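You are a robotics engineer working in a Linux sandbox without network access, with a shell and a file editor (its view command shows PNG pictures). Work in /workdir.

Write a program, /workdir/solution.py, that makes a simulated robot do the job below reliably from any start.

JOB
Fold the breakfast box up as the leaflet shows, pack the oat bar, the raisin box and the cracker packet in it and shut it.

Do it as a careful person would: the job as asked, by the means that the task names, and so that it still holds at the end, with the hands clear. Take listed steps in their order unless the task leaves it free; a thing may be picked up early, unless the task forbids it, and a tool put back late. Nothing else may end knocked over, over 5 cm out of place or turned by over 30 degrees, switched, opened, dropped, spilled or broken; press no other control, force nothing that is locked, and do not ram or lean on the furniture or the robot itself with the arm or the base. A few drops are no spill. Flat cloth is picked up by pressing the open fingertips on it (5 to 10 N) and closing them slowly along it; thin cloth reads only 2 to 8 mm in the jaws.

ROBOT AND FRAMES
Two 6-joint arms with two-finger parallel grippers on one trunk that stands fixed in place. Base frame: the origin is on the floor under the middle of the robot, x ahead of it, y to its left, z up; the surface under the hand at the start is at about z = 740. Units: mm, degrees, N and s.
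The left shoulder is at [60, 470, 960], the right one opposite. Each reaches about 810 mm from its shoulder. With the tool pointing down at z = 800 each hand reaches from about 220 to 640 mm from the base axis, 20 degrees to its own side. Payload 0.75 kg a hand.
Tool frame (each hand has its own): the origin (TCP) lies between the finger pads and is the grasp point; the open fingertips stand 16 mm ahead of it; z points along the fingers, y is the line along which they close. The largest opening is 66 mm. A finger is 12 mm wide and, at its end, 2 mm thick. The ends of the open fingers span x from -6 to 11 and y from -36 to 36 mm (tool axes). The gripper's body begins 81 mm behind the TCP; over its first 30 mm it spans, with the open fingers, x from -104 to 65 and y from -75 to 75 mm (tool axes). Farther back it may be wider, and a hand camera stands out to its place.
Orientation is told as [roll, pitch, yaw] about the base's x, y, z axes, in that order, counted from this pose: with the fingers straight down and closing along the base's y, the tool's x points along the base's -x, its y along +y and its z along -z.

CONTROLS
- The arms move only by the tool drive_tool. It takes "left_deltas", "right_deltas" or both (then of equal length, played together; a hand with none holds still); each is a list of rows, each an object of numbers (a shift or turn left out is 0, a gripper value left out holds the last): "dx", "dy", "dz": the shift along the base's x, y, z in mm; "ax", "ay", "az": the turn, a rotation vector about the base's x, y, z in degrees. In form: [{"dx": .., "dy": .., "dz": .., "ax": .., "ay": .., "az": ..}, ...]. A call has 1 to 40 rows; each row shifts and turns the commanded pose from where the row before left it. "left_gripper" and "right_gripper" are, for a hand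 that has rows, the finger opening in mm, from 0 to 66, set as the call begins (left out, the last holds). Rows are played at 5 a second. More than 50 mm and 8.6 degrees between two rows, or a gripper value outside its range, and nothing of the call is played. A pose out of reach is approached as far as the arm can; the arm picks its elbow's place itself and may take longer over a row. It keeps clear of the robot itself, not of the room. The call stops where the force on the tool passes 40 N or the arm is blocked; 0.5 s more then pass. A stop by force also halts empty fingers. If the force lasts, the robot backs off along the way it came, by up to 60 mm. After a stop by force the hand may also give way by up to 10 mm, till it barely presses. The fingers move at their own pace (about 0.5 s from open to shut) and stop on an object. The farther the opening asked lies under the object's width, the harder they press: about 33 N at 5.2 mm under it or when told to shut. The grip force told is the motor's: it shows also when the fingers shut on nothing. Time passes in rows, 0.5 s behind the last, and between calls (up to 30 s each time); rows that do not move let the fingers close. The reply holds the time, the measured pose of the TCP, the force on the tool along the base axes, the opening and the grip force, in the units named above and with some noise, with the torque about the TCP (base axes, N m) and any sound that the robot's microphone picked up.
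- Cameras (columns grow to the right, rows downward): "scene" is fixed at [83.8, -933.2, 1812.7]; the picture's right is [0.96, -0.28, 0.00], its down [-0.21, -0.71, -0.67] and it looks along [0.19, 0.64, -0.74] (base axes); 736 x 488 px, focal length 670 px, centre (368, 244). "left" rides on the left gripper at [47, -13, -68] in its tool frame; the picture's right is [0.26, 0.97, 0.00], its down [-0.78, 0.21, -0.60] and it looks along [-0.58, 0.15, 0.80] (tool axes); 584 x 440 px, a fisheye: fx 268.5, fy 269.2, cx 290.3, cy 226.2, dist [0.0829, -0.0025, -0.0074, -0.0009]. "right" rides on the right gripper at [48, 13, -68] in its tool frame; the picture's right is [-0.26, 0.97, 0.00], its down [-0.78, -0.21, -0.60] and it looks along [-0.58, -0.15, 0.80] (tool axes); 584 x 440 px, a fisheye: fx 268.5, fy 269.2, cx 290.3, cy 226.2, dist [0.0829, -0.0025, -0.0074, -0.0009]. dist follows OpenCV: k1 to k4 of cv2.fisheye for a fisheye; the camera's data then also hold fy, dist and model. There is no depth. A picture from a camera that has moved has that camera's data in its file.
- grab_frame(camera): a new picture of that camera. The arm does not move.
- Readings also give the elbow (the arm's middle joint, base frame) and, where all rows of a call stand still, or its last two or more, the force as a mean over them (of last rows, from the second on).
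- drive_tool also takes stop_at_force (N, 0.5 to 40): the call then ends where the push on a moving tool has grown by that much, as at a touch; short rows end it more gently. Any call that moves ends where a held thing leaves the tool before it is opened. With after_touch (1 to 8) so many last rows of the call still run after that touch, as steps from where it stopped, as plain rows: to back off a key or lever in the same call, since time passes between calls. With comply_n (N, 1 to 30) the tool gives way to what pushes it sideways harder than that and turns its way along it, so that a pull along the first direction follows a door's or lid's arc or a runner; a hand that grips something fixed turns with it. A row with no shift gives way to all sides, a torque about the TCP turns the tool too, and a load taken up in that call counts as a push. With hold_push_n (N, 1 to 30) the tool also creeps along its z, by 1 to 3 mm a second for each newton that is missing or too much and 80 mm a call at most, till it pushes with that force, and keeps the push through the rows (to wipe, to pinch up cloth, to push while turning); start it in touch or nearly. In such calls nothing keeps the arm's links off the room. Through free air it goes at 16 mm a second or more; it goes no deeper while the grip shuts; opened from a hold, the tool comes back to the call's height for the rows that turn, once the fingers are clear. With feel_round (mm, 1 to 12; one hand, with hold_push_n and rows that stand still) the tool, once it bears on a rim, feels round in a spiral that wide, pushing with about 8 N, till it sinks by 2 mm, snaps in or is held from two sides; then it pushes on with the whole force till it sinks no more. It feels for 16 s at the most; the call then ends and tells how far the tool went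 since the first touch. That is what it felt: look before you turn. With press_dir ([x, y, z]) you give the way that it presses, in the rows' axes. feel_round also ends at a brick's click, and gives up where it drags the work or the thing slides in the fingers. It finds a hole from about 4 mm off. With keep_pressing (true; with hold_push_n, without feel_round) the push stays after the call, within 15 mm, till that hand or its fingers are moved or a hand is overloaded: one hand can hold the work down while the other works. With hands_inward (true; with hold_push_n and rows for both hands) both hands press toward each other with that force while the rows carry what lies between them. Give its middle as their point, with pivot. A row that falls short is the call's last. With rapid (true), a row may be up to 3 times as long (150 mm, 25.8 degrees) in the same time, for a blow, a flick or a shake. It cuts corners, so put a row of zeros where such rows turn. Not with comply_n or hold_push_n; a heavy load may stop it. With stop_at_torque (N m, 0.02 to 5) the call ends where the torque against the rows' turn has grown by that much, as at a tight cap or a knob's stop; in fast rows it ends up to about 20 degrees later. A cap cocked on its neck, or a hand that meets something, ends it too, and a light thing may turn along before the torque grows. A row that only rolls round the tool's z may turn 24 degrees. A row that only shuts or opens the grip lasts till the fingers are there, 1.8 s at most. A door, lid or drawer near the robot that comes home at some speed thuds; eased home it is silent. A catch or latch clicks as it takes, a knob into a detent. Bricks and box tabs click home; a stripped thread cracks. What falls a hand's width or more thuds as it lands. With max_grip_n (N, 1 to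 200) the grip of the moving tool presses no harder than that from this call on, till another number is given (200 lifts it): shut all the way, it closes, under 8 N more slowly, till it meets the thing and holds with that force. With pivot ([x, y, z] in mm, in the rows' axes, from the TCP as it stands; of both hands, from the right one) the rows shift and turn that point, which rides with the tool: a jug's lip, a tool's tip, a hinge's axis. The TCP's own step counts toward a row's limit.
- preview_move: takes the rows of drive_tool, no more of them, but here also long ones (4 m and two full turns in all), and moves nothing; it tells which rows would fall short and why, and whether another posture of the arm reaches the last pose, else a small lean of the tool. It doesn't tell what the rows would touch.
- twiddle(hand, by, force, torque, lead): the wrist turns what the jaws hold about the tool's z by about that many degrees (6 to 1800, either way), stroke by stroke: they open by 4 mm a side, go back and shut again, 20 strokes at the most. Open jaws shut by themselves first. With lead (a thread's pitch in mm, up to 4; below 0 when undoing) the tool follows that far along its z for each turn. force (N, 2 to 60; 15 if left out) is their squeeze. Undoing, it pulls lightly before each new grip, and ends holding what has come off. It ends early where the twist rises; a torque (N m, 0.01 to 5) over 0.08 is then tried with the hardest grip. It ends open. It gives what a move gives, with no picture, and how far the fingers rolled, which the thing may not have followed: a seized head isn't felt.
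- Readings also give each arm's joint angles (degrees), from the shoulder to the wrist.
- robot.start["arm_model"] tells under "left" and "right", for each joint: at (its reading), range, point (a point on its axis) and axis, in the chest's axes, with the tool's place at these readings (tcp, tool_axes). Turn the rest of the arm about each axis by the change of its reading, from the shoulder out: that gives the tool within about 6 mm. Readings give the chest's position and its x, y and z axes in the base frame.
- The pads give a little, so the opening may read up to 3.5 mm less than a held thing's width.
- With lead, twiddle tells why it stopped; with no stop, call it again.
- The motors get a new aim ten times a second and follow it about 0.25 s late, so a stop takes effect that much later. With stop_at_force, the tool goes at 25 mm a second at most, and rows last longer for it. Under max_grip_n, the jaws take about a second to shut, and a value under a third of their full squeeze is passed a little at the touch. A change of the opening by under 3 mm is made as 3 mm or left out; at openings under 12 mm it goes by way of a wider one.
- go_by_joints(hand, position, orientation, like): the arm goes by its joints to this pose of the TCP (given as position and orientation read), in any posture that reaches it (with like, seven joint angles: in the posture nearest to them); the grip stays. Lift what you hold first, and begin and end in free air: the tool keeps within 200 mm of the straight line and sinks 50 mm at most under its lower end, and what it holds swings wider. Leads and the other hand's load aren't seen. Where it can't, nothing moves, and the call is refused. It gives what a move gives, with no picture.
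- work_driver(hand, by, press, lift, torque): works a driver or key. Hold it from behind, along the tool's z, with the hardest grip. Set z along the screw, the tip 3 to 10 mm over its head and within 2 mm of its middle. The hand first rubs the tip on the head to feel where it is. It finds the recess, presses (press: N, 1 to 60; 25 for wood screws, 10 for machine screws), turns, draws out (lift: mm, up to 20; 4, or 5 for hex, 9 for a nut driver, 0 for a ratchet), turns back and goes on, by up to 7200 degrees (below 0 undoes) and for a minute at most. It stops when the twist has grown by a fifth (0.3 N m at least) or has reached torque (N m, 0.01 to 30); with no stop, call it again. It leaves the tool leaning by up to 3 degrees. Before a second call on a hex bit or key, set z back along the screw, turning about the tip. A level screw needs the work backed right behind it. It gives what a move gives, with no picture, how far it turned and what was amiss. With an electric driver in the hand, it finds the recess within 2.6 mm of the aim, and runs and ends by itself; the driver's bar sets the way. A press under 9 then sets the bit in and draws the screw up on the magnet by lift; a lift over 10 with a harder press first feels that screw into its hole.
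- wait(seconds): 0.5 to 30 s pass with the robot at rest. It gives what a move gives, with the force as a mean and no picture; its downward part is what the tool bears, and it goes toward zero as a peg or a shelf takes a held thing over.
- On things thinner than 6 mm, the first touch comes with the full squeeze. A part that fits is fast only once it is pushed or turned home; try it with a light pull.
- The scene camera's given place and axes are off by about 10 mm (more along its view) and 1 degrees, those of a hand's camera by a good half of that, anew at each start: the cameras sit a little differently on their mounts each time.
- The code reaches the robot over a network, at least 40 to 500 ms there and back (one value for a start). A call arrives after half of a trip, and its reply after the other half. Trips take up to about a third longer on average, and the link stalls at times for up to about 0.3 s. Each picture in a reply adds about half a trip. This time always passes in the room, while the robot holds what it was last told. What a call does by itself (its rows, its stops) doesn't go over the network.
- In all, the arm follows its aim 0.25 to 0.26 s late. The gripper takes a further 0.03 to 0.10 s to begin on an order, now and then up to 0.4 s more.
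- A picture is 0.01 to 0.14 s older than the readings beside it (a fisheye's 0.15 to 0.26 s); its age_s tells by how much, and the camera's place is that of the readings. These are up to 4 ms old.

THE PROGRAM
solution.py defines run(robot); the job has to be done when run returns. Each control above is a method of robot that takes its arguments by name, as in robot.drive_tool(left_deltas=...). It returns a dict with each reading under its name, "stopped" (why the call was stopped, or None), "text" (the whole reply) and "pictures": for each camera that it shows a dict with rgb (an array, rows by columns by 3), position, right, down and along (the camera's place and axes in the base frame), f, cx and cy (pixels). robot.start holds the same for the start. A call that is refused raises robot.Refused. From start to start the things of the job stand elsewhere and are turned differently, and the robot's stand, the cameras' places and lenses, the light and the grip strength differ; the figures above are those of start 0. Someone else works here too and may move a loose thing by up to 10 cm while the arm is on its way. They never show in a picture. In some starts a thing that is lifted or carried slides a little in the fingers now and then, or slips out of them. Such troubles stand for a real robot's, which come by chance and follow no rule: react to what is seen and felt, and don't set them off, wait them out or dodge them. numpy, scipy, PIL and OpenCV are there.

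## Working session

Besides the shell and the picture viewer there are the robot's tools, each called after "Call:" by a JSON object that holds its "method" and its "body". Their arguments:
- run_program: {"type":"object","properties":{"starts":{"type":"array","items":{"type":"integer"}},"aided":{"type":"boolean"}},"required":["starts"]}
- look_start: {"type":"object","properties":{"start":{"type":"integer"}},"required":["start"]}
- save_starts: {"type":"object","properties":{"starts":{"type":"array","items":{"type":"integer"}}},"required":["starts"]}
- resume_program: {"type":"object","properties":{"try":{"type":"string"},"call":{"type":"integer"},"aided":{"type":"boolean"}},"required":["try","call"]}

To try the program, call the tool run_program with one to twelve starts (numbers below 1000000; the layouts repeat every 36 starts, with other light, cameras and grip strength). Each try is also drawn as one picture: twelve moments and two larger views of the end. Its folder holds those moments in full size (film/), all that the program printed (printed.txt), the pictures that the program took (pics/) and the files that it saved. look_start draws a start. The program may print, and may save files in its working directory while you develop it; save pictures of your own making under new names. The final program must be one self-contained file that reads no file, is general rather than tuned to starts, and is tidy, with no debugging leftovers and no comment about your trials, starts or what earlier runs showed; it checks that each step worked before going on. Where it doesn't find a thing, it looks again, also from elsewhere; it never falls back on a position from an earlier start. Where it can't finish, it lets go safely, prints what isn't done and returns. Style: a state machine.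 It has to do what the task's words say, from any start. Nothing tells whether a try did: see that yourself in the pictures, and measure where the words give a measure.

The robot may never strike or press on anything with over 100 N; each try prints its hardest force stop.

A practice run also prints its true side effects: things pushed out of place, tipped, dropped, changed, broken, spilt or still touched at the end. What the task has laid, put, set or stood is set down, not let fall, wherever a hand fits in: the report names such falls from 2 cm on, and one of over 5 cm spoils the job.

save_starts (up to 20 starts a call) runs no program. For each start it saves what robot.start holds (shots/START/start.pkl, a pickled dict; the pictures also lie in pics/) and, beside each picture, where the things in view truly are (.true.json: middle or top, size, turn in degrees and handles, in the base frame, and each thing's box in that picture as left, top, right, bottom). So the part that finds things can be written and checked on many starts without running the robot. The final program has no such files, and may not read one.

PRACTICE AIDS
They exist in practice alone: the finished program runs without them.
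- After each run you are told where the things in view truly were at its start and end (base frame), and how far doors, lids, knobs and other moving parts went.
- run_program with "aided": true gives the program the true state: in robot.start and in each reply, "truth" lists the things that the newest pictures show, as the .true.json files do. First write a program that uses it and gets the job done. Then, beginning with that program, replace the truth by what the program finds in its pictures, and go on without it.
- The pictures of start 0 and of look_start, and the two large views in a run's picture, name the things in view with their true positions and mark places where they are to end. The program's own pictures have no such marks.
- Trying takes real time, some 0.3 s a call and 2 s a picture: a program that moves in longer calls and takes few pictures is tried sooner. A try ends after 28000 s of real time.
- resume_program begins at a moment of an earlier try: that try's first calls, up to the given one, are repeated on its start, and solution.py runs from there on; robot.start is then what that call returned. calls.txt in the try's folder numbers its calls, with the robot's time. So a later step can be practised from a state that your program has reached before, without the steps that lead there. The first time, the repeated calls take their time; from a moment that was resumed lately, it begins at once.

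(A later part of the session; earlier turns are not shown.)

```bash
cd /workdir; cat dev/parts/5_rig.py; cat dev/harness.py
```

```text
# ---------------------------------------------------------------- moving the arms

ROW_KEYS = ("dx", "dy", "dz", "ax", "ay", "az")
NO_PUSH = np.zeros(3)
FULL_GRIP = 200


def told_pose(reply, hand):
    rotation = Rotation.from_euler("xyz", reply[hand + "_orientation"], degrees=True).as_matrix()
    return pose(rotation @ TOOL_DOWN, reply[hand + "_position"])


def row(step):
    return dict(zip(ROW_KEYS, map(float, step)))


class Arm:
    """Keeps one arm's command, and learns how far sag and friction leave the arm behind it."""

    def __init__(self, hand, reply):
        self.hand = hand
        self.read(reply)
        self.command, self.aim = told_pose(reply, hand), self.q
        self.slip, self.push = np.zeros(6), NO_PUSH
        # The lag has a fixed part, the sag of shoulder and elbow, and the friction of each joint.
        self.lag = np.r_[np.zeros(6), -0.8, -0.5, 0.08, 0.8, 0.55, 0.2, 0.25, 0.2]
        self.cov = np.diag(np.square([3, 3, 4, 0.7, 0.7, 0.7, 0.4, 0.4, 0.05, 0.25, 0.2, 0.08, 0.08, 0.08]))
        terms = self.terms(self.q)
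        self.lag[:6] = -np.linalg.solve(terms[:, :6], terms @ self.lag)

    def read(self, reply):
        told = np.delete(reply[self.hand + "_joint angles"], 2)
        q = joints_for(self.hand, told_pose(reply, self.hand), told)
        self.q = q if q is not None and abs(q - told).max() < 0.6 else told
        self.width = reply[self.hand + "_width"]
        self.force = np.array(reply[self.hand + "_wrist_force"])

    def jacobian(self, q):
        points, axes, tool = arm_frames(self.hand, q)
        return np.hstack([np.radians(np.cross(axes, tool[:3, 3] - points)), axes]).T, tool

    def terms(self, q):
        jacobian, tool = self.jacobian(q)
        fixed = np.eye(6)
        fixed[3:, 3:] = tool[:3, :3]
        return np.hstack([fixed, (jacobian * weight_torques(self.hand, q))[:, 1:3], jacobian * self.slip])

    def command_for(self, q, push):
        """The command under which the arm comes to these joint readings and pushes with this force."""
        self.slip, self.aim = np.clip(self.slip + (q - self.aim) / 0.2, -1, 1), q
        jacobian, tool = self.jacobian(q)
        lead = self.terms(q) @ self.lag + jacobian @ (jacobian[:3].T @ push / STIFFNESS)
        return pose(expm(lead[3:]) @ tool[:3, :3], tool[:3, 3] + lead[:3])

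    def learn(self):
        """Correct the lag by where the arm has come to rest in free air."""
        terms, (jacobian, tool) = self.terms(self.q), self.jacobian(self.q)
        miss = gap(tool, self.command) - terms @ self.lag
        if np.linalg.norm(miss[:3]) > 7:
            self.cov[:6, :6] += np.diag(miss ** 2)
        play = np.diag(np.square(0.06 + 0.35 * self.lag[8:] * (2 - abs(self.slip))))
        noise = jacobian @ play @ jacobian.T + np.diag([0.3] * 3 + [0.01] * 3)
        gain = self.cov @ terms.T @ np.linalg.inv(terms @ self.cov @ terms.T + noise)
        self.lag = self.lag + gain @ miss
        self.cov = self.cov - gain @ terms @ self.cov + np.diag([0.05] * 3 + [0.002] * 3 + [0] * 8)

    def restart(self):
        """Take up the command anew, after the robot has set it to where the arm is."""
        self.aim, self.slip = self.q, np.zeros(6)
        self.command = self.command_for(self.q, -self.force)
        self.cov[:6, :6] += np.diag([9] * 3 + [0.3] * 3)


class Rig:
    """Moves the hands to true poses; most arguments are dicts by hand."""

    def __init__(self, robot):
        self.robot, self.reply, self.world = robot, robot.start, World()
        self.arms = {hand: Arm(hand, robot.start) for hand in HANDS}
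        self.goal = {hand: self.at(hand) for hand in HANDS}

    def at(self, hand):
        return self.world.tool(hand, self.arms[hand].q)

    def picture(self, hand):
        arm = self.arms[hand]
        return Picture(self.robot.grab_frame(camera=hand)["pictures"][hand], hand, arm.q, arm.width)

    def joints(self, hand, tool):
        """Joint readings for a pose, in the usual posture; None out of reach."""
        q = self.world.readings_for(hand, tool, USUAL_JOINTS)
        if q is not None and q[4] < 0:
            q = q * (1, 1, 1, 1, -1, 1) + (0, 0, 0, 180, 0, 180)
        return None if q is None else np.r_[q[:3], wrap(q[3:])]

    def margin(self, hand, tools):
        return min(joint_margin(self.joints(hand, tool)) for tool in tools)

    def clear_of_robot(self, hand, tools):
        """Whether the robot itself finds the hand's way through these poses in reach."""
        poses = [told_pose(self.reply, hand)] + [forward(hand, self.joints(hand, tool)) for tool in tools]
        rows = [row(gap(a, b)) for a, b in zip(poses, poses[1:])]
        return "fall short" not in self.robot.preview_move(**{hand + "_deltas": rows})["text"]

    def drive(self, **arguments):
        """One call of the robot; returns why it was stopped, if it was."""
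        self.reply = self.robot.drive_tool(**arguments)
        for arm in self.arms.values():
            arm.read(self.reply)
            if self.reply["stopped"]:
                arm.restart()
        return self.reply["stopped"]

    def rows_for(self, paths, rest, push):
        """Rows that lead the hands along their paths together, while their pushes change to the given ones."""
        count, joints = max(map(len, paths.values())), {}
        for hand, path in paths.items():
            joints[hand] = [self.arms[hand].aim]
            for tool in path + path[-1:] * (count + rest - len(path)):
                joints[hand].append(self.world.readings_for(hand, tool, joints[hand][-1]))
                if joint_margin(joints[hand][-1]) < 0:
                    raise Setback(f"the {hand} hand cannot reach its goal")
        rows = {hand: [] for hand in paths}
        for k in range(1, count + rest + 1):
            steps = {}
            for hand in paths:
                arm = self.arms[hand]
                force = arm.push + (push.get(hand, arm.push) - arm.push) * min(1, k / count)
                command = arm.command_for(joints[hand][k], force)
                steps[hand], arm.command = gap(arm.command, command), command
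            parts = 1 + int(max(max(np.linalg.norm(step[:3]) / 49.5, np.linalg.norm(step[3:]) / 8.5)
                                for step in steps.values()))
            for hand in paths:
                rows[hand] += [row(steps[hand] / parts)] * parts
        for hand in paths:
            self.arms[hand].push = push.get(hand, self.arms[hand].push)
        return rows

    def play(self, paths, grip, rest, push, options):
        rows = self.rows_for(paths, rest, push)
        openings = {hand + "_gripper": float(np.clip(width, 0, OPEN)) for hand, width in grip.items()}
        if grip:
            openings["max_grip_n"] = FULL_GRIP
        for first in range(0, max(map(len, rows.values())), 40):
            deltas = {hand + "_deltas": rows[hand][first:first + 40] for hand in rows}
            if self.drive(**deltas, **openings, **options):
                break
        return self.reply["stopped"]

    def go(self, goals, grip=None, push=None, rest=0, step=40.0, turn=7.0, **options):
        """Move straight through a pose or a list of poses. Card that slips from the jaws does not end the move."""
        paths = {}
        for hand, tools in goals.items():
            tools = [self.goal[hand]] + (tools if isinstance(tools, list) else [tools])
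            paths[hand] = [tool for a, b in zip(tools, tools[1:]) for tool in between(a, b, step, turn)]
        for _ in range(3):
            stopped = self.play(paths, grip or {}, rest, push or {}, options)
            if not stopped:
                self.goal.update({hand: path[-1] for hand, path in paths.items()})
                return
            if "left the tool" not in stopped:
                break
            for hand in HANDS:
                path = paths.get(hand, [self.goal[hand]])
                paths[hand] = path[np.argmin([np.linalg.norm(gap(self.at(hand), tool)) for tool in path]):]
        raise Setback(stopped)

    def glide(self, goals, **options):
        """Move through free air, and see to it that the hands arrive."""
        self.go(goals, rest=1, **options)
        for allowed in (40, 25, 16):
            misses = {hand: np.linalg.norm(gap(self.at(hand), self.goal[hand])[:3]) for hand in goals}
            for hand, miss in misses.items():
                if miss > allowed:
                    self.arms[hand].restart()
                    raise Setback(f"the {hand} hand fell short")
                self.arms[hand].learn()
            if max(misses.values()) < 6:
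                return
            self.go({hand: self.goal[hand] for hand in goals}, rest=1)

    def route(self, hand, tool, height):
        """Poses that lead up to a height, across by way of the joints, and down to the goal."""
        up, over = (raised(end, max(0, TABLE + height - apply(end, TIP)[2])) for end in (self.goal[hand], tool))
        first, last = self.joints(hand, up), self.joints(hand, over)
        if first is None or last is None:
            raise Setback(f"the {hand} hand cannot reach its goal")
        count = int(max(abs(last - first).max() / 6, np.linalg.norm(gap(up, over)[:3]) / 40)) + 1
        across = []
        for share in np.arange(1, count) / count:
            tool_here = self.world.tool(hand, first + (last - first) * share)
            level = (1 - share) * apply(up, TIP)[2] + share * apply(over, TIP)[2]
            across.append(raised(tool_here, level - apply(tool_here, TIP)[2]))
        return [up] + across + [over, tool]

    def travel(self, goals, height, **options):
        self.glide({hand: self.route(hand, tool, height) for hand, tool in goals.items()},
                   push=dict.fromkeys(goals, NO_PUSH), step=45, turn=8, **options)

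    def jaws(self, hand, width, force=FULL_GRIP):
        """Set the opening, and wait till the fingers are there or press with the force."""
        stopped = self.drive(**{hand + "_deltas": [{"dx": 0.0}], hand + "_gripper": float(width)}, max_grip_n=force)
        if stopped and "left the tool" not in stopped:
            raise Setback(stopped)

    def press(self, hand, force):
        """Trim the downward push till the hand feels this force."""
        arm = self.arms[hand]
        for _ in range(2):
            if abs(force - arm.force[2]) > 3.5:
                self.go({hand: self.goal[hand]}, push={hand: arm.push - Z * np.clip(force - arm.force[2], -8, 12)})

    def insist(self, hand, most=22):
        """Raise the push till the hand is at its goal."""
        arm = self.arms[hand]
        for _ in range(2):
            miss = gap(self.at(hand), self.goal[hand])[:3]
            if np.linalg.norm(miss) > 3:
                jacobian = arm.jacobian(arm.q)[0][:3]
                force = arm.push + 0.8 * np.linalg.solve((jacobian / STIFFNESS) @ jacobian.T + 0.25 * np.eye(3), miss)
                self.go({hand: self.goal[hand]}, push={hand: force * min(1, most / np.linalg.norm(force))})

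    def drag(self, tool_at, start, end, force):
        """Press on something flat and take it along; tool_at(place, height) gives the hands' poses."""
        first, last = tool_at(start, 0), tool_at(end, 0)
        way = np.subtract(end, start)
        self.glide(tool_at(start, 8), step=10)
        self.go(first, push=dict.fromkeys(first, -force * Z), step=4, rest=1)
        levels = {hand: gap(first[hand], self.at(hand))[2] for hand in first}
        count = int(max(np.linalg.norm(way[:2]) / 8, abs(way[2]) / 1.5)) + 3
        stages = [tool_at(start + way * share, 0) for share in np.arange(1, count + 1) / count]
        push = {hand: force * (0.6 * unit(gap(first[hand], last[hand])[:3] + 1e-6) - Z) for hand in first}
        for part in (stages[:2], stages[2:]):
            self.go({hand: [raised(stage[hand], levels[hand]) for stage in part] for hand in first}, push=push)
        self.go(tool_at(end, 45), push=dict.fromkeys(first, NO_PUSH))


import sys,pickle,copy,time,traceback,json,os
sys.path.insert(0,'/workdir/dev')
import final
from final import *
TN={'far side':'left side','near side':'right side','far front ear':'left front ear','near front ear':'right front ear','far back ear':'left back ear','near back ear':'right back ear','front':'front wall','top':'wall top','inner':'inner wall','back':'back wall','lid':'lid','far wing':'left lid wing','near wing':'right lid wing','tuck':'lid flap'}
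SH={k:''.join(w[0] for w in k.split()) if ' ' in k else k for k in TN}
def fmt(a): return '['+' '.join('%.0f'%v if abs(v)>=20 else '%.1f'%v for v in np.ravel(a))+']'
class Proxy:
    def __init__(s,robot): s.robot=robot; s.start=robot.start; s.Refused=robot.Refused; s.n=0; s.truth={}; s.f=open('log.txt','w'); s.t=robot.start['time_s']; s.take(robot.start)
    def take(s,r):
        for t in r.get('truth',[]): s.truth[t['name']]=dict(t,n=s.n)
        s.t=r.get('time_s',s.t)
    def say(s,*a): print(*[fmt(v) if isinstance(v,np.ndarray) else v for v in a],file=s.f,flush=True)
    def __getattr__(s,k):
        def call(**kw):
            r=getattr(s.robot,k)(**kw); s.n+=1; s.take(r)
            if k=='drive_tool':
                if r['stopped']: s.say('   STOP',s.n,r['stopped'][:150])
                for l in r['text'].split('\n'):
                    if l.startswith('heard') or 'short' in l: s.say('   TEXT',s.n,l[:200])
            if k=='preview_move' and 'short' in r['text']: s.say('   PREVIEW',r['text'][:200].replace('\n','|'))
            return r
        return call
def true_place(T):
    b=T['breakfast box']; ref={'front wall':(0,125.7),'back wall':(0,-125.7),'left side':(120.65,0),'right side':(-120.65,0),'inner wall':(0,180),'lid':(0,-246.4)}
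    A=[(0,0)];B=[b['centre'][:2]]
    for k,v in ref.items():
        t=T.get('breakfast box '+k)
        if t and t['n']==b['n'] and t['centre'][2]<743 and abs(t['now'])<2: A.append(v);B.append(t['centre'][:2])
    if len(A)<3: return np.r_[b['centre'][:2],wrap(b['yaw']-180)]
    A=np.array(A)@[1,1j];B=np.array(B)@[1,1j]
    z=((B-B.mean())*np.conj(A-A.mean())).sum(); z/=abs(z); c=B.mean()-z*A.mean()
    return np.array([c.real,c.imag,np.degrees(np.angle(z))])
class Dev(Job):
    verbose=()
    def say(s,*a): s.robot.say(*a)
    def picture(s,hand):
        data=s.robot.grab_frame(camera=hand)['pictures'][hand]; p=Picture(data,hand,s.arms[hand].q,s.arms[hand].width); data['width']=s.arms[hand].width
        p.file=os.getcwd()+'/im_%03d.pkl'%s.robot.n; pickle.dump((data,hand,p.joints,s.world,dict(s.robot.truth)),open(p.file,'wb')); return p
    def true_angles(s): return {k:s.robot.truth['breakfast box '+v]['now'] for k,v in TN.items() if 'breakfast box '+v in s.robot.truth}
    def report(s,tag):
        T=s.robot.truth
        if 'breakfast box' not in T: return s.say(tag,s.robot.n,s.world.place(),getattr(s.world,'fit',''),*['%s %.0f'%(SH[k],v) for k,v in s.world.angles().items() if abs(v)>1])
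        tp=true_place(T); ta=s.true_angles(); out=[]
        for k,v in s.world.angles().items():
            t=ta.get(k)
            if t is not None and (abs(v-t)>3 or (k in s.changed and abs(t)>1)): out.append('%s %.0f/%s'%(SH[k],v,t if T['breakfast box '+TN[k]]['n']>=s.robot.n-1 else '(%s)'%t))
        s.say(tag,s.robot.n,'t%d'%s.robot.t,s.world.place(),'err',s.world.place()-tp,'tilt%d'%T['breakfast box']['tilt'] if T['breakfast box']['tilt'] else '','%d/%d'%tuple(getattr(s.world,'fit',(0,0))),*out)
    def survey(s):
        was=s.fresh; s.changed=list(s.doubts)
        try: super().survey()
        finally:
            if not was: s.report('  survey')
    def survey_blank(s):
        s.changed=[]; super().survey_blank(); s.report('  blank')
    def note_packets(s,p):
        pickle.dump((s.world,p.file,p.hand,p.joints,dict(s.robot.truth)),open('pk_%03d.pkl'%s.robot.n,'wb'))
        seen=super().note_packets(p); T=s.robot.truth
        s.say('  packets',s.robot.n,*['%s %s%s'%(n[:3],fmt(s.packets[n].round()),'e'+fmt(np.r_[s.packets[n][:2]-T[n]['centre'][:2],wrap(s.packets[n][2]-T[n]['yaw'],180)]) if n in T else '') for n in seen])
        return seen
    def go(s,goals,*a,**kw):
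        super().go(goals,*a,**kw)
        fr=sys._getframe(1); 
        while fr.f_code.co_name in('glide','travel','swing','insist','press','drag','pin_lid'): fr=fr.f_back
        if fr.f_code.co_name in s.verbose:
            B=s.world.box(); ta=s.true_angles(); out=[]
            for h in goals: out+=[h[0],apply(inverse(B)@s.at(h),TIP),'e',B[:3,:3].T@gap(s.goal[h],s.at(h))[:3],'F',(B[:3,:3].T@s.arms[h].force).round().astype(int).tolist(),'w%.0f'%s.arms[h].width]
            b=s.robot.truth.get('breakfast box')
            s.say('    %s:%d'%(fr.f_code.co_name,fr.f_lineno-fr.f_code.co_firstlineno),s.robot.n,*out,*['%s=%s'%(SH[k],ta.get(k)) for k in s.doubts],*(b['centre'][:2] if b else ''))
    def jaws(s,hand,*a,**kw):
        super().jaws(hand,*a,**kw); fr=sys._getframe(1)
        if fr.f_code.co_name in s.verbose: ta=s.true_angles(); s.say('    jaws',s.robot.n,'w%.1f'%s.arms[hand].width,'g%.0f'%s.reply[hand+'_gripper_force'],apply(inverse(s.world.box())@s.at(hand),TIP),*['%s=%s'%(SH[k],ta.get(k)) for k in s.doubts])
    def step(s):
        d={k:v for k,v in s.__dict__.items() if k not in('robot','reply')}
        pickle.dump((d,s.robot.n,s.robot.truth),open('step_%03d.pkl'%s.robot.n,'wb'))
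        if s.state in s.stop: raise KeyboardInterrupt
        s.say(s.state.upper(),s.robot.n); super().step()
    def attempt(s,name,limit): return super().attempt(name,min(limit,s.limit if name.startswith('setback') else s.tries))
for name in ('drag_blank','move_box','nudge_packet','move_packet','nip','sweep','fold_ear','break_wall_top','lock_front','break_back_wall','raise_back_wall','fold_wing','start_wing','fold_tuck','shut_lid','let_go'):
    def wrapped(s,*a,_n=name,**k):
        s.say('  >',_n,*[v for v in a if isinstance(v,(str,list))]); return getattr(Job,_n)(s,*a,**k)
    setattr(Dev,name,wrapped)
_obs=World.observe
def observe(w,pictures,doubts=None,panels=NAMES):
    J=CUR[0]; before=copy.deepcopy(w); ok=_obs(w,pictures,doubts,panels)
    pickle.dump((before,[(p.file,p.hand,p.joints) for p in pictures],doubts,panels,dict(J.robot.truth),w),open('obs_%03d.pkl'%J.robot.n,'wb'))
    if not ok or J.state in('find_box','lay_out') and 'cal' in J.verbose: J.changed=[]; J.report('  observe %s'%ok)
    return ok
CUR=[None]
def dev_run(robot,resume=None,stop=(),verbose=(),limit=3,tries=99,before=None):
    P=Proxy(robot); J=Dev(P); CUR[0]=J; World.observe=observe; J.changed=[]
    final.print=lambda *a: (P.say('PRINT',*a),print(*a))
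    if resume:
        d,P.n,T=pickle.load(open('/workdir/runs/'+resume,'rb')); J.__dict__.update(d); P.truth=T
        if J.state in list(STEPS)[6:]: [J.world.set_crease(k,v,0.05) for k,v in LOCKED_FRONT.items()]
    J.stop,J.verbose,J.limit,J.tries=stop,verbose,limit,tries
    try:
        if before: before(J)
        J.run()
    except KeyboardInterrupt: pass
    except Exception: P.say(traceback.format_exc()[-900:])
    P.say('END',P.n,'t',P.t)
```

```bash
cd /workdir; cat dev/parts/1_geo.py dev/parts/2_box.py
```

```text
"""Folds the breakfast box as its leaflet shows, packs the three packets and shuts the lid.

The hand cameras fit a model of the box to their pictures. One estimate holds the box's place, its
crease angles and the errors of both arms. The job is a state machine: each state looks at the
estimate, acts if its step is not yet done, and has the result measured before it hands on.
Units are mm, degrees and N.
"""
from collections import Counter, namedtuple

import cv2
import numpy as np
from scipy.spatial.transform import Rotation

TABLE = 740.0
CARD = 3.0
X, Y, Z = np.eye(3)
HANDS = ("left", "right")
OTHER = {"left": "right", "right": "left"}


class Setback(Exception):
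    """A move did not go as planned: the hands withdraw and the state begins again."""


class GiveUp(Exception):
    """A step has failed too often."""


# ---------------------------------------------------------------- geometry

def sin(degrees):
    return np.sin(np.radians(degrees))


def cos(degrees):
    return np.cos(np.radians(degrees))


def bearing(vector):
    return np.degrees(np.arctan2(vector[1], vector[0]))


def wrap(degrees, period=360.0):
    return (degrees + period / 2) % period - period / 2


def unit(vector):
    return np.asarray(vector, float) / np.linalg.norm(vector)


def expm(vector):
    """Rotation matrix of a rotation vector."""
    return cv2.Rodrigues(np.radians(np.asarray(vector, float)))[0]


def logm(matrix):
    """Rotation vector of a rotation matrix."""
    return Rotation.from_matrix(matrix).as_rotvec(degrees=True)


def rot(axis, degrees):
    return expm(np.asarray(axis, float) * degrees)


def pose(rotation=np.eye(3), position=(0, 0, 0)):
    matrix = np.eye(4)
    matrix[:3, :3] = rotation
    matrix[:3, 3] = position
    return matrix


def inverse(matrix):
    return pose(matrix[:3, :3].T, -matrix[:3, :3].T @ matrix[:3, 3])


def apply(matrix, points):
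    return np.asarray(points, float) @ matrix[:3, :3].T + matrix[:3, 3]


def twist(six):
    """Pose of a shift and a rotation vector."""
    return pose(expm(six[3:]), six[:3])


def turn_about(point, axis, degrees):
    rotation = rot(axis, degrees)
    return pose(rotation, np.asarray(point, float) - rotation @ point)


def raised(matrix, height):
    return pose(position=height * Z) @ matrix


def on_table(x, y, yaw):
    return pose(rot(Z, yaw), (x, y, TABLE))


def gap(a, b):
    """Shift and rotation vector that lead from one pose to another."""
    return np.r_[b[:3, 3] - a[:3, 3], logm(b[:3, :3] @ a[:3, :3].T)]


def between(a, b, step, turn):
    """Poses on the straight way from a to b, without a."""
    way = gap(a, b)
    count = max(1, int(np.ceil(max(np.linalg.norm(way[:3]) / step, np.linalg.norm(way[3:]) / turn))))
    return [pose(expm(way[3:] * share) @ a[:3, :3], a[:3, 3] + way[:3] * share)
            for share in np.arange(1, count + 1) / count]


def rectangle(place, length, width):
    corners = [(x * length / 2, y * width / 2, 0) for x, y in ((-1, -1), (1, -1), (1, 1), (-1, 1))]
    return apply(on_table(*place), corners)[:, :2]


def hull(points):
    return cv2.convexHull(np.asarray(points, np.float32))[:, 0]


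def overlap(a, b):
    """Whether the convex hulls of two sets of flat points meet."""
    return cv2.intersectConvexConvex(hull(a), hull(b))[0] > 1.0


def climb(score, start, steps, halvings):
    """Pattern search for the highest score; returns the place and its score."""
    best, steps = np.array(start, float), np.array(steps, float)
    highest = score(best)
    for _ in range(halvings + 1):
        for _ in range(25):
            before = highest
            for move in np.vstack([np.diag(steps), -np.diag(steps)]):
                value = score(best + move)
                if value > highest:
                    best, highest = best + move, value
            if highest == before:
                break
        steps /= 2
    return best, highest


# ---------------------------------------------------------------- the arms

UPPER_ARM = np.array([60.0, 0.0, 300.0])
FOREARM = 300.0
WRIST_TO_TOOL = 199.8
SIDE = {"left": -1.0, "right": 1.0}
JOINT_RANGE = np.array([[-175, 175], [-104, 70], [2, 178], [-175, 175], [-105, 126], [-175, 175]], float)
USUAL_JOINTS = np.array([45.0, 30.0, 85.0, 0.0, 60.0, 0.0])
STIFFNESS = np.array([200, 290, 230, 60, 100, 60]) * 1000 * np.radians(1) ** 2
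TOOL_DOWN = np.diag([-1.0, 1.0, -1.0])
TIP = np.array([3.3, 0.0, 16.8])
OPEN = 66.0


def shoulder(hand):
    return np.array([60.0, -470.0 * SIDE[hand], 960.0])


def arm_frames(hand, q):
    """Points and axes of the six joints, and the tool's pose."""
    s = SIDE[hand]
    r0 = rot(Z, s * q[0])
    r1 = r0 @ rot(Y, q[1])
    elbow = shoulder(hand) + r1 @ UPPER_ARM
    r2 = r1 @ rot(Y, q[2])
    wrist = elbow + r2[:, 2] * FOREARM
    r3 = r2 @ rot(Z, s * q[3])
    r4 = r3 @ rot(Y, q[4])
    r5 = r4 @ rot(Z, s * q[5])
    points = np.array([shoulder(hand), shoulder(hand), elbow, wrist, wrist, wrist])
    axes = np.array([s * Z, r0[:, 1], r1[:, 1], s * r2[:, 2], r3[:, 1], s * r4[:, 2]])
    return points, axes, pose(r5, wrist + r5[:, 2] * WRIST_TO_TOOL)


def forward(hand, q):
    return arm_frames(hand, q)[2]


def joints_for(hand, tool, near):
    """Joint angles, nearest to the given ones, for a tool pose; None out of reach."""
    s = SIDE[hand]
    wrist = tool[:3, 3] - WRIST_TO_TOOL * tool[:3, 2] - shoulder(hand)
    out, upper = np.hypot(wrist[0], wrist[1]), np.linalg.norm(UPPER_ARM)
    span = np.hypot(out, wrist[2])
    if span > upper + FOREARM - 0.5:
        return None
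    bend = np.degrees(np.arccos((span ** 2 - upper ** 2 - FOREARM ** 2) / (2 * upper * FOREARM)))
    lift = np.degrees(np.arccos((span ** 2 + upper ** 2 - FOREARM ** 2) / (2 * upper * span)))
    offset = bearing(UPPER_ARM[::-2])
    q0, q1, q2 = bearing(wrist), bearing((wrist[2], out)) - lift - offset, bend + offset
    rest = (rot(Z, q0) @ rot(Y, q1 + q2)).T @ tool[:3, :3]
    q3, q4, q5 = bearing(rest[:, 2]), np.degrees(np.arccos(np.clip(rest[2, 2], -1, 1))), bearing(rest[2] * (-1, 1, 0))
    options = [np.array([s * q0, q1, q2, s * q3, q4, s * q5]),
               np.array([s * q0, q1, q2, s * q3 + 180, -q4, s * q5 + 180])]
    for q in options:
        q[3:] = near[3:] + wrap(q[3:] - near[3:])
    return min(options, key=lambda q: np.abs(q - near).sum())


def joint_margin(q):
    return -99.0 if q is None else float(min((q - JOINT_RANGE[:, 0]).min(), (JOINT_RANGE[:, 1] - q).min()))


def weight_torques(hand, q):
    """Rough torques of gravity at shoulder and elbow, about 1 in a usual posture."""
    points, axes, tool = arm_frames(hand, q)
    masses = ((points[1] + points[2]) / 2, (points[2] + points[3]) / 2, points[3] + 90 * tool[:3, 2])
    levers = [sum(axes[j] @ np.cross(m - points[j], -Z) for m in masses[j - 1:]) for j in (1, 2)]
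    return np.array([0, levers[0] / 900, levers[1] / 400, 0, 0, 0])


def frame(point, ahead, closing, finger=0.0):
    """Tool pose that points ahead and closes near the given line, its tip (at tool y = finger) on the point."""
    z = unit(ahead)
    y = unit(np.asarray(closing, float) - np.dot(closing, z) * z)
    rotation = np.column_stack([np.cross(y, z), y, z])
    return pose(rotation, np.asarray(point, float) - rotation @ (TIP + finger * Y))


def slanted(point, lean, closing, finger=0.0):
    """Tool pose whose fingers point down and, by the lean, toward +y."""
    return frame(point, (0, sin(lean), -cos(lean)), closing, finger)


def facing(x, y, height, heading, lean, aside=0.0):
    """Tool pose over the table whose camera looks toward the heading."""
    return on_table(x, y, heading) @ frame(height * Z, (sin(lean), sin(aside), -cos(lean)), Y)


def seated(tool, width, height):
    """The pose moved up or down till the lowest corner of the fingertips is at this height."""
    corners = [(x, y, TIP[2]) for x in (-2, 8.5) for y in (-width / 2 - 2, width / 2 + 2)]
    return raised(tool, TABLE + height - apply(tool, corners)[:, 2].min())


# ---------------------------------------------------------------- the box
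# Box frame: the origin lies under the middle of the floor, y points to the front wall, z up.
# "Near" parts lie at -x, toward the robot.

Panel = namedtuple("Panel", "parent point axis outline")


def box_panels():
    """Each panel with a point and the axis of its crease, and its outline in the flat blank."""
    def mirrored(half):
        return half + [(-x, y) for x, y in reversed(half)]

    panels = {
        "floor": Panel(None, (0, 0), X, mirrored([(96.5, -101.6), (96.5, 101.6)])),
        "front": Panel("floor", (0, 101.6), X, mirrored([(96.5, 101.6), (96.5, 149.7)])),
        "top": Panel("front", (0, 149.7), X, mirrored([(93.5, 149.7), (93.5, 156.2)])),
        "inner": Panel("top", (0, 156.2), X, mirrored([(93, 156.2), (91.5, 201.5), (70, 201.5), (69, 203.8),
                                                       (37, 203.8), (36, 201.5)])),
        "back": Panel("floor", (0, -101.6), -X, mirrored([(95, -149.7), (95, -101.6)])),
        "lid": Panel("back", (0, -149.7), -X, mirrored([(91.7, -343.2), (91.7, -149.7)])),
        "tuck": Panel("lid", (0, -343.2), -X, mirrored([(74.5, -383), (86, -343.2)])),
    }
    side = [(96.5, -98.2), (144.8, -98.2), (144.8, 98.2), (96.5, 98.2)]
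    front_ear = [(99, 98.2), (143.3, 98.2), (143.3, 136), (133, 156.4), (99, 156.4)]
    back_ear = [(99, -155.5), (133, -155.5), (143.3, -133), (143.3, -98.2), (99, -98.2)]
    wing = [(91.7, -337), (131.3, -322.5), (131.3, -201), (120, -180), (106, -163.5), (91.7, -157.5)]
    for end, s in ENDS.items():
        for name, parent, point, axis, outline in (("side", "floor", (s * 96.5, 0), -s * Y, side),
                                                   ("front ear", end + " side", (0, 98.2), X, front_ear),
                                                   ("back ear", end + " side", (0, -98.2), -X, back_ear),
                                                   ("wing", "lid", (s * 91.7, 0), -s * Y, wing)):
            panels[f"{end} {name}"] = Panel(parent, point, axis, [(s * x, y) for x, y in outline][::s])
    return panels


def half_planes(outline):
    corners = hull(outline).astype(float)
    along = np.roll(corners, -1, 0) - corners
    normals = np.stack([along[:, 1], -along[:, 0]], 1) / np.linalg.norm(along, axis=1)[:, None]
    return np.column_stack([normals, (normals * corners).sum(1)])


def sides_of(name):
    corners = np.array(PANELS[name].outline, float)
    return zip(corners, np.roll(corners, -1, 0))


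def outline_points(spacing=25.0):
    """Each panel's outline as a chain of points: their panel's index and their place in the blank."""
    rows = np.array([(index, *point, CARD / 2) for index, name in enumerate(NAMES) for a, b in sides_of(name)
                     for point in np.linspace(a, b, int(np.linalg.norm(b - a) / spacing) + 1, endpoint=False)])
    return rows[:, 0].astype(int), rows[:, 1:]


def rim_points(spacing=7.0):
    """Points along the panels' edges: their panel's index, their place in the blank and the outward direction."""
    rows = []
    for index, name in enumerate(NAMES):
        for a, b in sides_of(name):
            length = np.linalg.norm(b - a)
            along, count = (b - a) / length, int((length - 3) / spacing + 0.5)
            for k in range(count):
                rows.append([index, *(a + along * (1.5 + (length - 3) * (k + 0.5) / count)), 0, along[1], -along[0], 0])
    rows = np.array(rows)
    return rows[:, 0].astype(int), rows[:, 1:4], rows[:, 4:]


ENDS = {"near": -1, "far": 1}
PANELS = box_panels()
NAMES = list(PANELS)
CREASES = NAMES[1:]
BORDERS = [half_planes(panel.outline) for panel in PANELS.values()]
OUTLINE_PANEL, OUTLINE_POINT = outline_points()
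OUTLINE_STARTS = np.flatnonzero(np.diff(OUTLINE_PANEL)) + 1
RIM_PANEL, RIM_POINT, RIM_OUT = rim_points()


def panel_poses(angles):
    """Pose of each panel, from the flat blank to the box frame, in the order of NAMES."""
    poses = [np.eye(4)]
    for name in CREASES:
        panel = PANELS[name]
        fold = turn_about(np.r_[panel.point, CARD / 2], panel.axis, angles.get(name, 0.0))
        poses.append(poses[NAMES.index(panel.parent)] @ fold)
    return np.array(poses)


def carry(poses, points):
    return np.einsum("nij,nj->ni", poses[:, :3, :3], points) + poses[:, :3, 3]


def box_outline(angles):
    return carry(panel_poses(angles)[OUTLINE_PANEL], OUTLINE_POINT)


def crease_frame(name, station):
    """Frame on a crease of the flat blank: x toward the flap's free edge, z up."""
    panel = PANELS[name]
    out = np.cross(Z, panel.axis)
    return pose(np.column_stack([out, np.cross(Z, out), Z]), np.r_[panel.point, 0] + station * abs(panel.axis))


def first_hit(poses, eye, targets):
    """Where rays from the eye first meet card, as a share of the way to their targets."""
    share = np.full(len(targets), np.inf)
    for panel, border in zip(poses, BORDERS):
        start, ends = apply(inverse(panel), eye), apply(inverse(panel), targets)
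        for face in (0.0, CARD):
            rise = ends[:, 2] - start[2]
            s = (face - start[2]) / np.where(abs(rise) < 1e-9, 1e-9, rise)
            flat = start[:2] + s[:, None] * (ends[:, :2] - start[:2])
            hit = (s > 0) & (s < share) & (flat @ border[:, :2].T < border[:, 2]).all(1)
            share[hit] = s[hit]
    return share
```

```bash
cd /workdir; cat dev/parts/3_vis.py dev/parts/4_est.py; cat dev/t28.py; cat dev/L.sh
```

```text
# ---------------------------------------------------------------- pictures

MOUNT = {hand: pose(Rotation.from_matrix([[-0.257 * s, -0.776, -0.577],
                                          [0.966, -0.206 * s, -0.153 * s],
                                          [0.0, -0.597, 0.802]]).as_matrix(), (47.3, 11.8 * s, -68.3))
         for hand, s in SIDE.items()}


class Picture:
    """A hand camera's picture, with its lens, its colours and the arm's joint readings."""

    def __init__(self, data, hand, joints, opening):
        self.hand, self.joints = hand, joints
        self.focal = np.array([data["f"], data.get("fy", data["f"])], float)
        self.centre = np.array([data["cx"], data["cy"]], float)
        self.dist = data["dist"]
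        smooth = cv2.GaussianBlur(np.asarray(data["rgb"], np.float32), (0, 0), 0.8)
        self.size = np.array(smooth.shape[1::-1])
        self.light = smooth.mean(2)
        bright = np.percentile(self.light, 90)
        self.dark = 0.27 * bright
        red, yellow = np.moveaxis(np.log((smooth[..., :2] + 4) / (smooth[..., 1:] + 4)), 2, 0)
        self.gripper = self.gripper_mask(opening)
        table = (self.light > 2 * self.dark) & (abs(red) < 0.4) & (yellow > -0.25) & ~self.gripper
        table &= red + yellow < np.percentile((red + yellow)[table], 4) + 0.2
        self.red, self.yellow = red - np.median(red[table]), yellow - np.median(yellow[table])
        tint = self.red + self.yellow
        self.brown = tint - 0.26 * np.maximum(0, np.log(bright / (self.light + 4)))
        coloured = np.any([packet.colour(self.red, self.yellow) > 2 for packet in PACKETS.values()], 0)
        self.hidden = (self.light < self.dark) & (tint < 0.55) | (self.light < 9) | self.gripper
        self.hidden |= cv2.dilate(coloured.astype(np.uint8), np.ones((5, 5))) > 0
        card = np.clip((self.brown - 0.23) / 0.12, -1, 1) * ~self.hidden
        self.card = cv2.resize(card.astype(np.float32), None, fx=0.5, fy=0.5, interpolation=cv2.INTER_AREA)
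        shade = np.log(self.light + 6)
        slope = np.hypot(cv2.Sobel(shade, -1, 1, 0), cv2.Sobel(shade, -1, 0, 1)) / 8
        near_hidden = cv2.dilate(self.hidden.astype(np.uint8), np.ones((5, 5))) > 0
        self.lines = cv2.GaussianBlur((np.minimum(slope / 0.08, 1) - 0.4) * ~near_hidden, (0, 0), 1.2)

    def gripper_mask(self, opening):
        """The pixels that show the glossy roots of the fingers."""
        mount, (columns, rows) = MOUNT[self.hand], self.size
        rays = self.rays(np.mgrid[2:columns:4, 2:rows:4].T) @ mount[:3, :3].T
        seen = mount[:3, 3] + rays * (TIP[0] - mount[0, 3]) / np.minimum(rays[..., :1], -1e-3)
        mask = (seen[..., 2] < 2) & (abs(seen[..., 1]) > opening / 2 - 6)
        return cv2.resize(mask.astype(np.uint8), (columns, rows), interpolation=cv2.INTER_NEAREST) > 0

    def bend(self, angle):
        k, square = self.dist, angle ** 2
        return 1 + square * (k[0] + square * (k[1] + square * (k[2] + square * k[3])))

    def project(self, points):
        """Pixels of points given in the camera's frame."""
        radius = np.hypot(points[..., 0], points[..., 1]) + 1e-9
        angle = np.minimum(np.arctan2(radius, points[..., 2]), 1.5)
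        return points[..., :2] * (angle * self.bend(angle) / radius)[..., None] * self.focal + self.centre

    def rays(self, pixels):
        """Unit rays through pixels, in the camera's frame."""
        flat = (np.asarray(pixels, float) - self.centre) / self.focal
        angle = bent = np.linalg.norm(flat, axis=-1) + 1e-9
        for _ in range(8):
            angle = bent / self.bend(angle)
        return np.concatenate([flat * (np.sin(angle) / bent)[..., None], np.cos(angle)[..., None]], -1)


def sample(image, pixels, outside=0.0):
    pixels = pixels.astype(np.float32)
    return cv2.remap(image.astype(np.float32), pixels[..., 0], pixels[..., 1], cv2.INTER_LINEAR,
                     borderMode=cv2.BORDER_CONSTANT, borderValue=outside)


def covered(evidence, outlines):
    """Sum of the evidence that lies under any of the outlines."""
    canvas = np.zeros(evidence.shape, np.uint8)
    for outline in outlines:
        cv2.fillPoly(canvas, [np.round(outline * 16).astype(np.int32)], 1, shift=4)
    return cv2.mean(evidence, canvas)[0] * cv2.countNonZero(canvas)


def card_covered(picture, points):
    """How well the box's outline, given in the camera's frame, covers the card in the picture."""
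    return covered(picture.card, np.split(picture.project(points) / 2 - 0.25, OUTLINE_STARTS))


def rim_shown(picture, camera, angles, name):
    """How well lines in the picture follow the raised edges of a panel, for a camera in the box frame."""
    poses, index = panel_poses(angles), NAMES.index(name)
    points = apply(poses[index], RIM_POINT[RIM_PANEL == index] + Z * CARD / 2)
    seen = (points[:, 2] > 15) & (first_hit(poses, camera[:3, 3], points) > 0.98)
    return float(sample(picture.lines, picture.project(apply(inverse(camera), points))[None])[0] @ seen)


def silhouette(picture, camera, angles):
    """Rim points that a camera in the box frame sees against the table: panel, point, pixel, outward normal."""
    poses = panel_poses(angles)
    each, eye, to_camera = poses[RIM_PANEL], camera[:3, 3], inverse(camera)
    out, face = np.einsum("nij,nj->ni", each[:, :3, :3], RIM_OUT), each[:, :3, 2]
    to_eye = eye - carry(each, RIM_POINT + Z * CARD / 2)
    distance = np.linalg.norm(to_eye, axis=1)
    upper = ((to_eye * face).sum(1) > 0) != ((to_eye * out).sum(1) > 0)
    points = RIM_POINT + np.outer(upper, Z * CARD)
    place = carry(each, points)
    pixels = picture.project(apply(to_camera, place))
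    along = picture.project(apply(to_camera, place + np.cross(face, out))) - pixels
    normals = np.stack([along[:, 1], -along[:, 0]], 1) / (np.linalg.norm(along, axis=1)[:, None] + 1e-9)
    within = picture.project(apply(to_camera, carry(each, RIM_POINT - 3 * RIM_OUT + Z * CARD / 2)))
    normals *= np.sign(((pixels - within) * normals).sum(1))[:, None]
    keep = (pixels > 6).all(1) & (pixels < picture.size - 6).all(1) & (apply(to_camera, place)[:, 2] > 20)
    keep &= first_hit(poses, eye, place) > 1 - 4.0 / distance
    for offset in (5.0, 2.0):
        keep &= np.isinf(first_hit(poses, eye, eye + picture.rays(pixels + offset * normals) @ camera[:3, :3].T))
    return RIM_PANEL[keep], points[keep], pixels[keep], normals[keep]


def find_edges(picture, camera, angles, reach, panels):
    """Match the silhouette of these panels in the picture: panel, point, found pixel, normal."""
    seen = silhouette(picture, camera, angles)
    wanted = np.isin(seen[0], [NAMES.index(name) for name in panels])
    panel, points, pixels, normals = (part[wanted] for part in seen)
    if not len(panel):
        return panel, points, pixels, normals
    steps = np.arange(-reach - 4, reach + 4.01, 0.5)
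    line = pixels[:, None] + steps[None, :, None] * normals[:, None]
    clear = cv2.dilate(sample(picture.hidden, line, 1.0), np.ones((1, 17))) < 0.5
    kernel = np.array([[1, 1, 1, 1, 1, 0.5, 0, -0.5, -1, -1, -1, -1, -1]], np.float32) / 5.5
    fall = cv2.filter2D(sample(np.minimum(picture.brown, 0.7), line), -1, kernel)
    rise = -cv2.filter2D(np.log(sample(picture.light, line) + 4), -1, kernel)
    score = np.where(clear & (fall > 0.08), fall + 0.3 * np.clip(rise, -0.2, 0.8), 0)
    score[:, :8] = score[:, -8:] = 0
    best = np.argmax(score * (1 - 0.4 * (steps / (reach + 4)) ** 2), 1).clip(1, len(steps) - 2)
    before, peak, after = (score[np.arange(len(best)), best + k] for k in (-1, 0, 1))
    good = (peak > 0.15) & (before > 0) & (after > 0)
    shift = steps[best] + 0.5 * np.clip(0.5 * (before - after) / np.minimum(before - 2 * peak + after, -1e-4), -1, 1)
    return panel[good], points[good], (pixels + shift[:, None] * normals)[good], normals[good]


def edge_errors(picture, camera, angles, edges):
    panel, points, pixels, normals = edges
    seen = picture.project(apply(inverse(camera), carry(panel_poses(angles)[panel], points)))
    return ((seen - pixels) * normals).sum(1)


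# ---------------------------------------------------------------- the packets
# A packet's berth lies in the box frame. Along one long side its print has a plain band, white (1) or dark (-1).
# Its colour is told from log(red / green) and log(green / blue): 1 and more where a pixel has some of it.

Packet = namedtuple("Packet", "length width height berth band colour")
PACKETS = {
    "oat bar": Packet(105, 36, 20, (0, -52, 0), 1, lambda red, yellow: np.minimum(-red / 0.15, yellow / 0.06)),
    "cracker packet": Packet(85, 50, 20, (-31, 30, 90), -1, lambda red, yellow: np.minimum.reduce(
        [(yellow - 2.6 * red) / 0.25, yellow / 0.35, (red + 0.2) / 0.05])),
    "raisin box": Packet(62, 42, 19, (38, 25, 90), 1, lambda red, yellow: np.minimum(red / 0.05, -yellow / 0.17)),
}
PLAIN_BAND = 0.21


def coloured_faces(packet, eye):
    """Outlines of the packet's coloured faces that an eye in the packet's frame sees."""
    x, y, z = packet.length / 2, packet.width / 2, packet.height
    band, near_x, near_y = y - PLAIN_BAND * packet.width, np.copysign(x, eye[0]), np.copysign(y, eye[1])
    faces = [[(-x, -y, z), (x, -y, z), (x, band, z), (-x, band, z)]]
    if abs(eye[0]) > x:
        faces.append([(near_x, -y, 0), (near_x, y, 0), (near_x, y, z), (near_x, -y, z)])
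    if abs(eye[1]) > y:
        faces.append([(-x, near_y, 0), (x, near_y, 0), (x, near_y, z), (-x, near_y, z)])
    return np.linspace(faces, np.roll(faces, -1, 1), 3, endpoint=False, axis=2).reshape(len(faces), -1, 3)


def print_shown(picture, camera, packet, place):
    """How much the picture looks like the packet's plain band and its large lettering where those would lie."""
    points = [[(along * packet.length, across * packet.width, packet.height) for along in np.linspace(-0.3, 0.3, 40)]
              for across in (0.41, 0.12 * packet.band, 0.2 * packet.band)]
    shade = np.log(6 + sample(picture.light, picture.project(apply(inverse(camera) @ on_table(*place), points)), 100.0))
    return packet.band * np.median(shade[0]) + 3 * shade[1:].std(1).mean()


def find_packet(picture, camera, packet):
    """The packet's place on the table and how well it fits there (1 at best, 0 if it is not seen)."""
    colour = packet.colour(picture.red, picture.yellow) * (picture.light > 10) * ~picture.gripper
    mask = cv2.morphologyEx((colour > 1).astype(np.uint8), cv2.MORPH_OPEN, np.ones((2, 2)))
    mask = cv2.morphologyEx(mask, cv2.MORPH_CLOSE, np.ones((3, 3)))
    unknown = picture.gripper | (picture.light < 0.5 * picture.dark)
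    evidence = np.where(mask, 1, np.where(unknown, -0.2, -0.7)).astype(np.float32)
    joined, found = cv2.dilate(mask, np.ones((9, 9))), []
    for contour in cv2.findContours(joined, cv2.RETR_EXTERNAL, cv2.CHAIN_APPROX_SIMPLE)[0]:
        blob = cv2.drawContours(np.zeros_like(mask), [contour], 0, 1, -1) * mask > 0
        if (colour[blob] > 2).sum() < 60:
            continue
        rays = picture.rays(hull(np.argwhere(blob)[:, ::-1])) @ camera[:3, :3].T
        if rays[:, 2].max() > -0.3:
            continue
        flat = camera[:2, 3] + rays[:, :2] * ((TABLE + packet.height / 2 - camera[2, 3]) / rays[:, 2:])
        middle, sides, yaw = cv2.minAreaRect(flat.astype(np.float32))
        if not 0.4 < sides[0] * sides[1] / (packet.length * packet.width) < 3:
            continue

        def score(place):
            seen_from = inverse(on_table(*place)) @ camera
            faces = coloured_faces(packet, seen_from[:3, 3])
            return covered(evidence, picture.project(apply(inverse(seen_from), faces))) / blob.sum()

        fits = [climb(score, (*middle, yaw + turn), (4, 4, 8), 3) for turn in (0, 90, 180, 270)]
        found.append(max(fits, key=lambda fit: fit[1] + 0.15 * print_shown(picture, camera, packet, fit[0])))
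    return max(found, key=lambda entry: entry[1], default=(None, 0.0))


# ---------------------------------------------------------------- the estimate

SEEN_AGAINST_CARD = [name for name in CREASES if name.endswith((" ear", "tuck"))]


class World:
    """Gaussian estimate of the arms' errors, the box's place and its crease angles."""

    # For each arm: its base, its joints' zeros, their sag under gravity and its camera's mount.
    ARM_SPREAD = [4, 4, 4, 0.4, 0.4, 0.4] + [1.5, 1, 1, 4, 3, 3] + [0.4, 0.4] + [5, 5, 5, 0.7, 0.7, 0.7]
    PICTURE_SPREAD = [0.5, 0.5, 0.5, 0.12, 0.12, 0.12]
    ARM = {"left": slice(0, 20), "right": slice(20, 40)}
    BOX, ANGLES = slice(40, 43), slice(43, 43 + len(CREASES))

    def __init__(self):
        spread = self.ARM_SPREAD * 2 + [100, 100, 20] + [0.05] * len(CREASES)
        self.x = np.zeros(len(spread))
        self.cov = np.diag(np.square(spread, dtype=float))

    def place(self):
        return self.x[self.BOX].copy()

    def box(self, x=None):
        return on_table(*(self.x if x is None else x)[self.BOX])

    def angles(self, x=None):
        return dict(zip(CREASES, (self.x if x is None else x)[self.ANGLES]))

    def index(self, crease):
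        return self.ANGLES.start + CREASES.index(crease)

    def arm_error(self, hand, q, x):
        error = x[self.ARM[hand]]
        base = pose(position=shoulder(hand)) @ twist(error[:6]) @ pose(position=-shoulder(hand))
        return base, error[6:12] + np.r_[0, error[12:14], 0, 0, 0] * weight_torques(hand, q)

    def tool(self, hand, q, x=None):
        """True pose of the tool at these joint readings."""
        base, offsets = self.arm_error(hand, q, self.x if x is None else x)
        return base @ forward(hand, q + offsets)

    def readings_for(self, hand, tool, near):
        """Joint readings at which the tool truly has this pose; None out of reach."""
        base, offsets = self.arm_error(hand, near, self.x)
        q = joints_for(hand, inverse(base) @ tool, near + offsets)
        return None if q is None else q - self.arm_error(hand, q, self.x)[1]

    def camera(self, picture, x=None):
        x = self.x if x is None else x
        return self.tool(picture.hand, picture.joints, x) @ MOUNT[picture.hand] @ twist(x[self.ARM[picture.hand]][14:])

    def loosen(self, shift, turn):
        self.cov[self.BOX, self.BOX] += np.diag(np.square([shift, shift, turn]))

    def loose_creases(self):
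        return [name for name in CREASES if self.cov[self.index(name), self.index(name)] > 0.01]

    def set_crease(self, name, angle, spread):
        i = self.index(name)
        self.x[i] = angle
        self.cov[i, :] = self.cov[:, i] = 0
        self.cov[i, i] = spread ** 2

    def coverage(self, pictures):
        """A function that tells how well the box, at a place and with an outline, covers the card seen."""
        views = [(picture, inverse(self.camera(picture))) for picture in pictures]
        return lambda place, outline: sum(card_covered(picture, apply(to_camera @ on_table(*place), outline))
                                          for picture, to_camera in views)

    def search(self, pictures, middle, span):
        """The best place for the box within a span (x, y, yaw) round the middle."""
        coverage, outline = self.coverage(pictures), box_outline(self.angles())
        grid = middle + span * np.mgrid[-1:1:5j, -1:1:7j, -1:1:5j].reshape(3, -1).T
        starts = sorted(grid, key=lambda place: -coverage(place, outline))[:4]
        fits = [climb(lambda place: coverage(place, outline), start, (24, 24, 6), 3) for start in starts]
        return max(fits, key=lambda fit: fit[1])[0]

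    def sketch(self, pictures, doubts):
        """Rough place of the box; each crease in doubt (expected, least, most) is set to its best angle."""
        coverage, place, angles = self.coverage(pictures), self.place(), self.angles()
        angles.update({name: doubt[0] for name, doubt in doubts.items()})
        cameras = [self.camera(picture) for picture in pictures]

        def support(name, angle):
            tried = {**angles, name: angle}
            value = coverage(place, box_outline(tried)) - 0.2 * abs(angle - doubts[name][0])
            if name in SEEN_AGAINST_CARD:
                value += 25 * sum(rim_shown(picture, inverse(on_table(*place)) @ camera, tried, name)
                                  for picture, camera in zip(pictures, cameras))
            return value

        for _ in range(2 if doubts else 1):
            outline = box_outline(angles)
            place = climb(lambda at: coverage(at, outline) - 0.1 * np.abs(at - self.place()) @ (4, 4, 12),
                          place, (12, 12, 4), 3)[0]
            for name, (_, least, most) in doubts.items():
                angles[name] = max(np.arange(least, most + 1.0, 3.0), key=lambda angle: support(name, angle))
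        for name in doubts:
            self.set_crease(name, angles[name], 1.0 if name in SEEN_AGAINST_CARD else 6.0)
        return place

    def edge_slopes(self, pictures, k, x, reach, panels):
        """Errors of the edges matched in picture k, and their slopes along the unknowns."""
        picture, own = pictures[k], slice(len(self.x) + 6 * k, len(self.x) + 6 * k + 6)

        def view(values):
            return inverse(self.box(values)) @ self.camera(picture, values) @ twist(values[own])

        camera, angles, small = view(x), self.angles(x), 0.01
        edges = find_edges(picture, camera, angles, reach, panels)
        errors = edge_errors(picture, camera, angles, edges)
        by_camera = np.column_stack([edge_errors(picture, camera @ twist(small * axis), angles, edges) - errors
                                     for axis in np.eye(6)]) / small
        slopes = np.zeros((len(errors), len(x)))
        for i in np.r_[self.ARM[picture.hand], self.BOX, own]:
            change = inverse(camera) @ view(x + small * np.eye(len(x))[i])
            slopes[:, i] = by_camera @ np.r_[change[:3, 3], logm(change[:3, :3])] / small
        for name in self.loose_creases():
            turned = {**angles, name: angles[name] + small}
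            slopes[:, self.index(name)] = (edge_errors(picture, camera, turned, edges) - errors) / small
        return errors, slopes

    def refine(self, pictures, place, panels=NAMES, reaches=(12, 8, 5, 3, 3)):
        """Fit the box's edges, beginning at a place. The fit is kept, and True returned, if enough edges agree."""
        count, wobble = len(self.x), np.tile(self.PICTURE_SPREAD, len(pictures))
        prior = np.diag(np.r_[np.zeros(count), wobble ** -2.0])
        prior[:count, :count] = np.linalg.inv(self.cov)
        mean = np.r_[self.x, 0 * wobble]
        x = mean.copy()
        x[self.BOX] = place
        for reach in reaches:
            errors, slopes = map(np.concatenate, zip(*[self.edge_slopes(pictures, k, x, reach, panels)
                                                       for k in range(len(pictures))]))
            step, scale = np.zeros(len(x)), reach / 4
            for _ in range(6):
                weight = 1 / (1 + ((errors + slopes @ step) / scale) ** 2) / max(scale, 1.2) ** 2
                normal = slopes.T @ (slopes * weight[:, None]) + prior
                step = -np.linalg.solve(normal, slopes.T @ (weight * errors) + prior @ (x - mean))
            x = x + step
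        agreeing = (np.abs(errors + slopes @ step) < 1.2).sum()
        self.fit = (agreeing, len(errors))
        if agreeing < max(20, 0.6 * len(errors)):
            return False
        self.x, self.cov = x[:count], np.linalg.inv(normal)[:count, :count]
        return True

    def observe(self, pictures, doubts=None, panels=NAMES):
        """Bring the estimate in line with new pictures; False if the box is not made out in them."""
        place = self.sketch(pictures, doubts or {})
        moved = np.abs(place - self.place()) / (1, 1, 0.25)
        if moved.max() > 12:
            self.loosen(moved.max(), moved.max() / 4)
        return self.refine(pictures, place, panels)


from off2 import *
class R: 
    start=pickle.load(open(sorted(glob.glob('/workdir/shots/*/start.pkl'))[0],'rb'))
def job(step=None):
    J=Job(R)
    if step: J.__dict__.update(pickle.load(open('/workdir/runs/'+step,'rb'))[0])
    return J
if __name__=='__main__':
  for st in (None,'087_start1/step_356.pkl'):
    J=job(st)
    if not st: J.world.x[World.BOX]=LID_PLACE
    print(st,J.world.place())
    for e in (-1,1):
        for p in ((-400,110),(-400,25),(-355,9),(-314,7),(-450,60)): print(e,p,J.joints('right',J.rod((120*e,*p),50)))
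        for a in (0,22): print('pin',e,a,J.joints('left',J.pin_pose((52*e,-262),a)),J.joints('left',J.pin_pose((-45*e,-228),a)))
#!/bin/bash
# logs of the newest run number (or the one given), optionally filtered
n=${1:-$(ls /workdir/runs | tail -1 | cut -c1-3)}
for d in /workdir/runs/${n}_*; do echo "== $(basename $d)"; grep -v '^$' $d/log.txt | sed 's/  */ /g' | cut -c1-230; done
```

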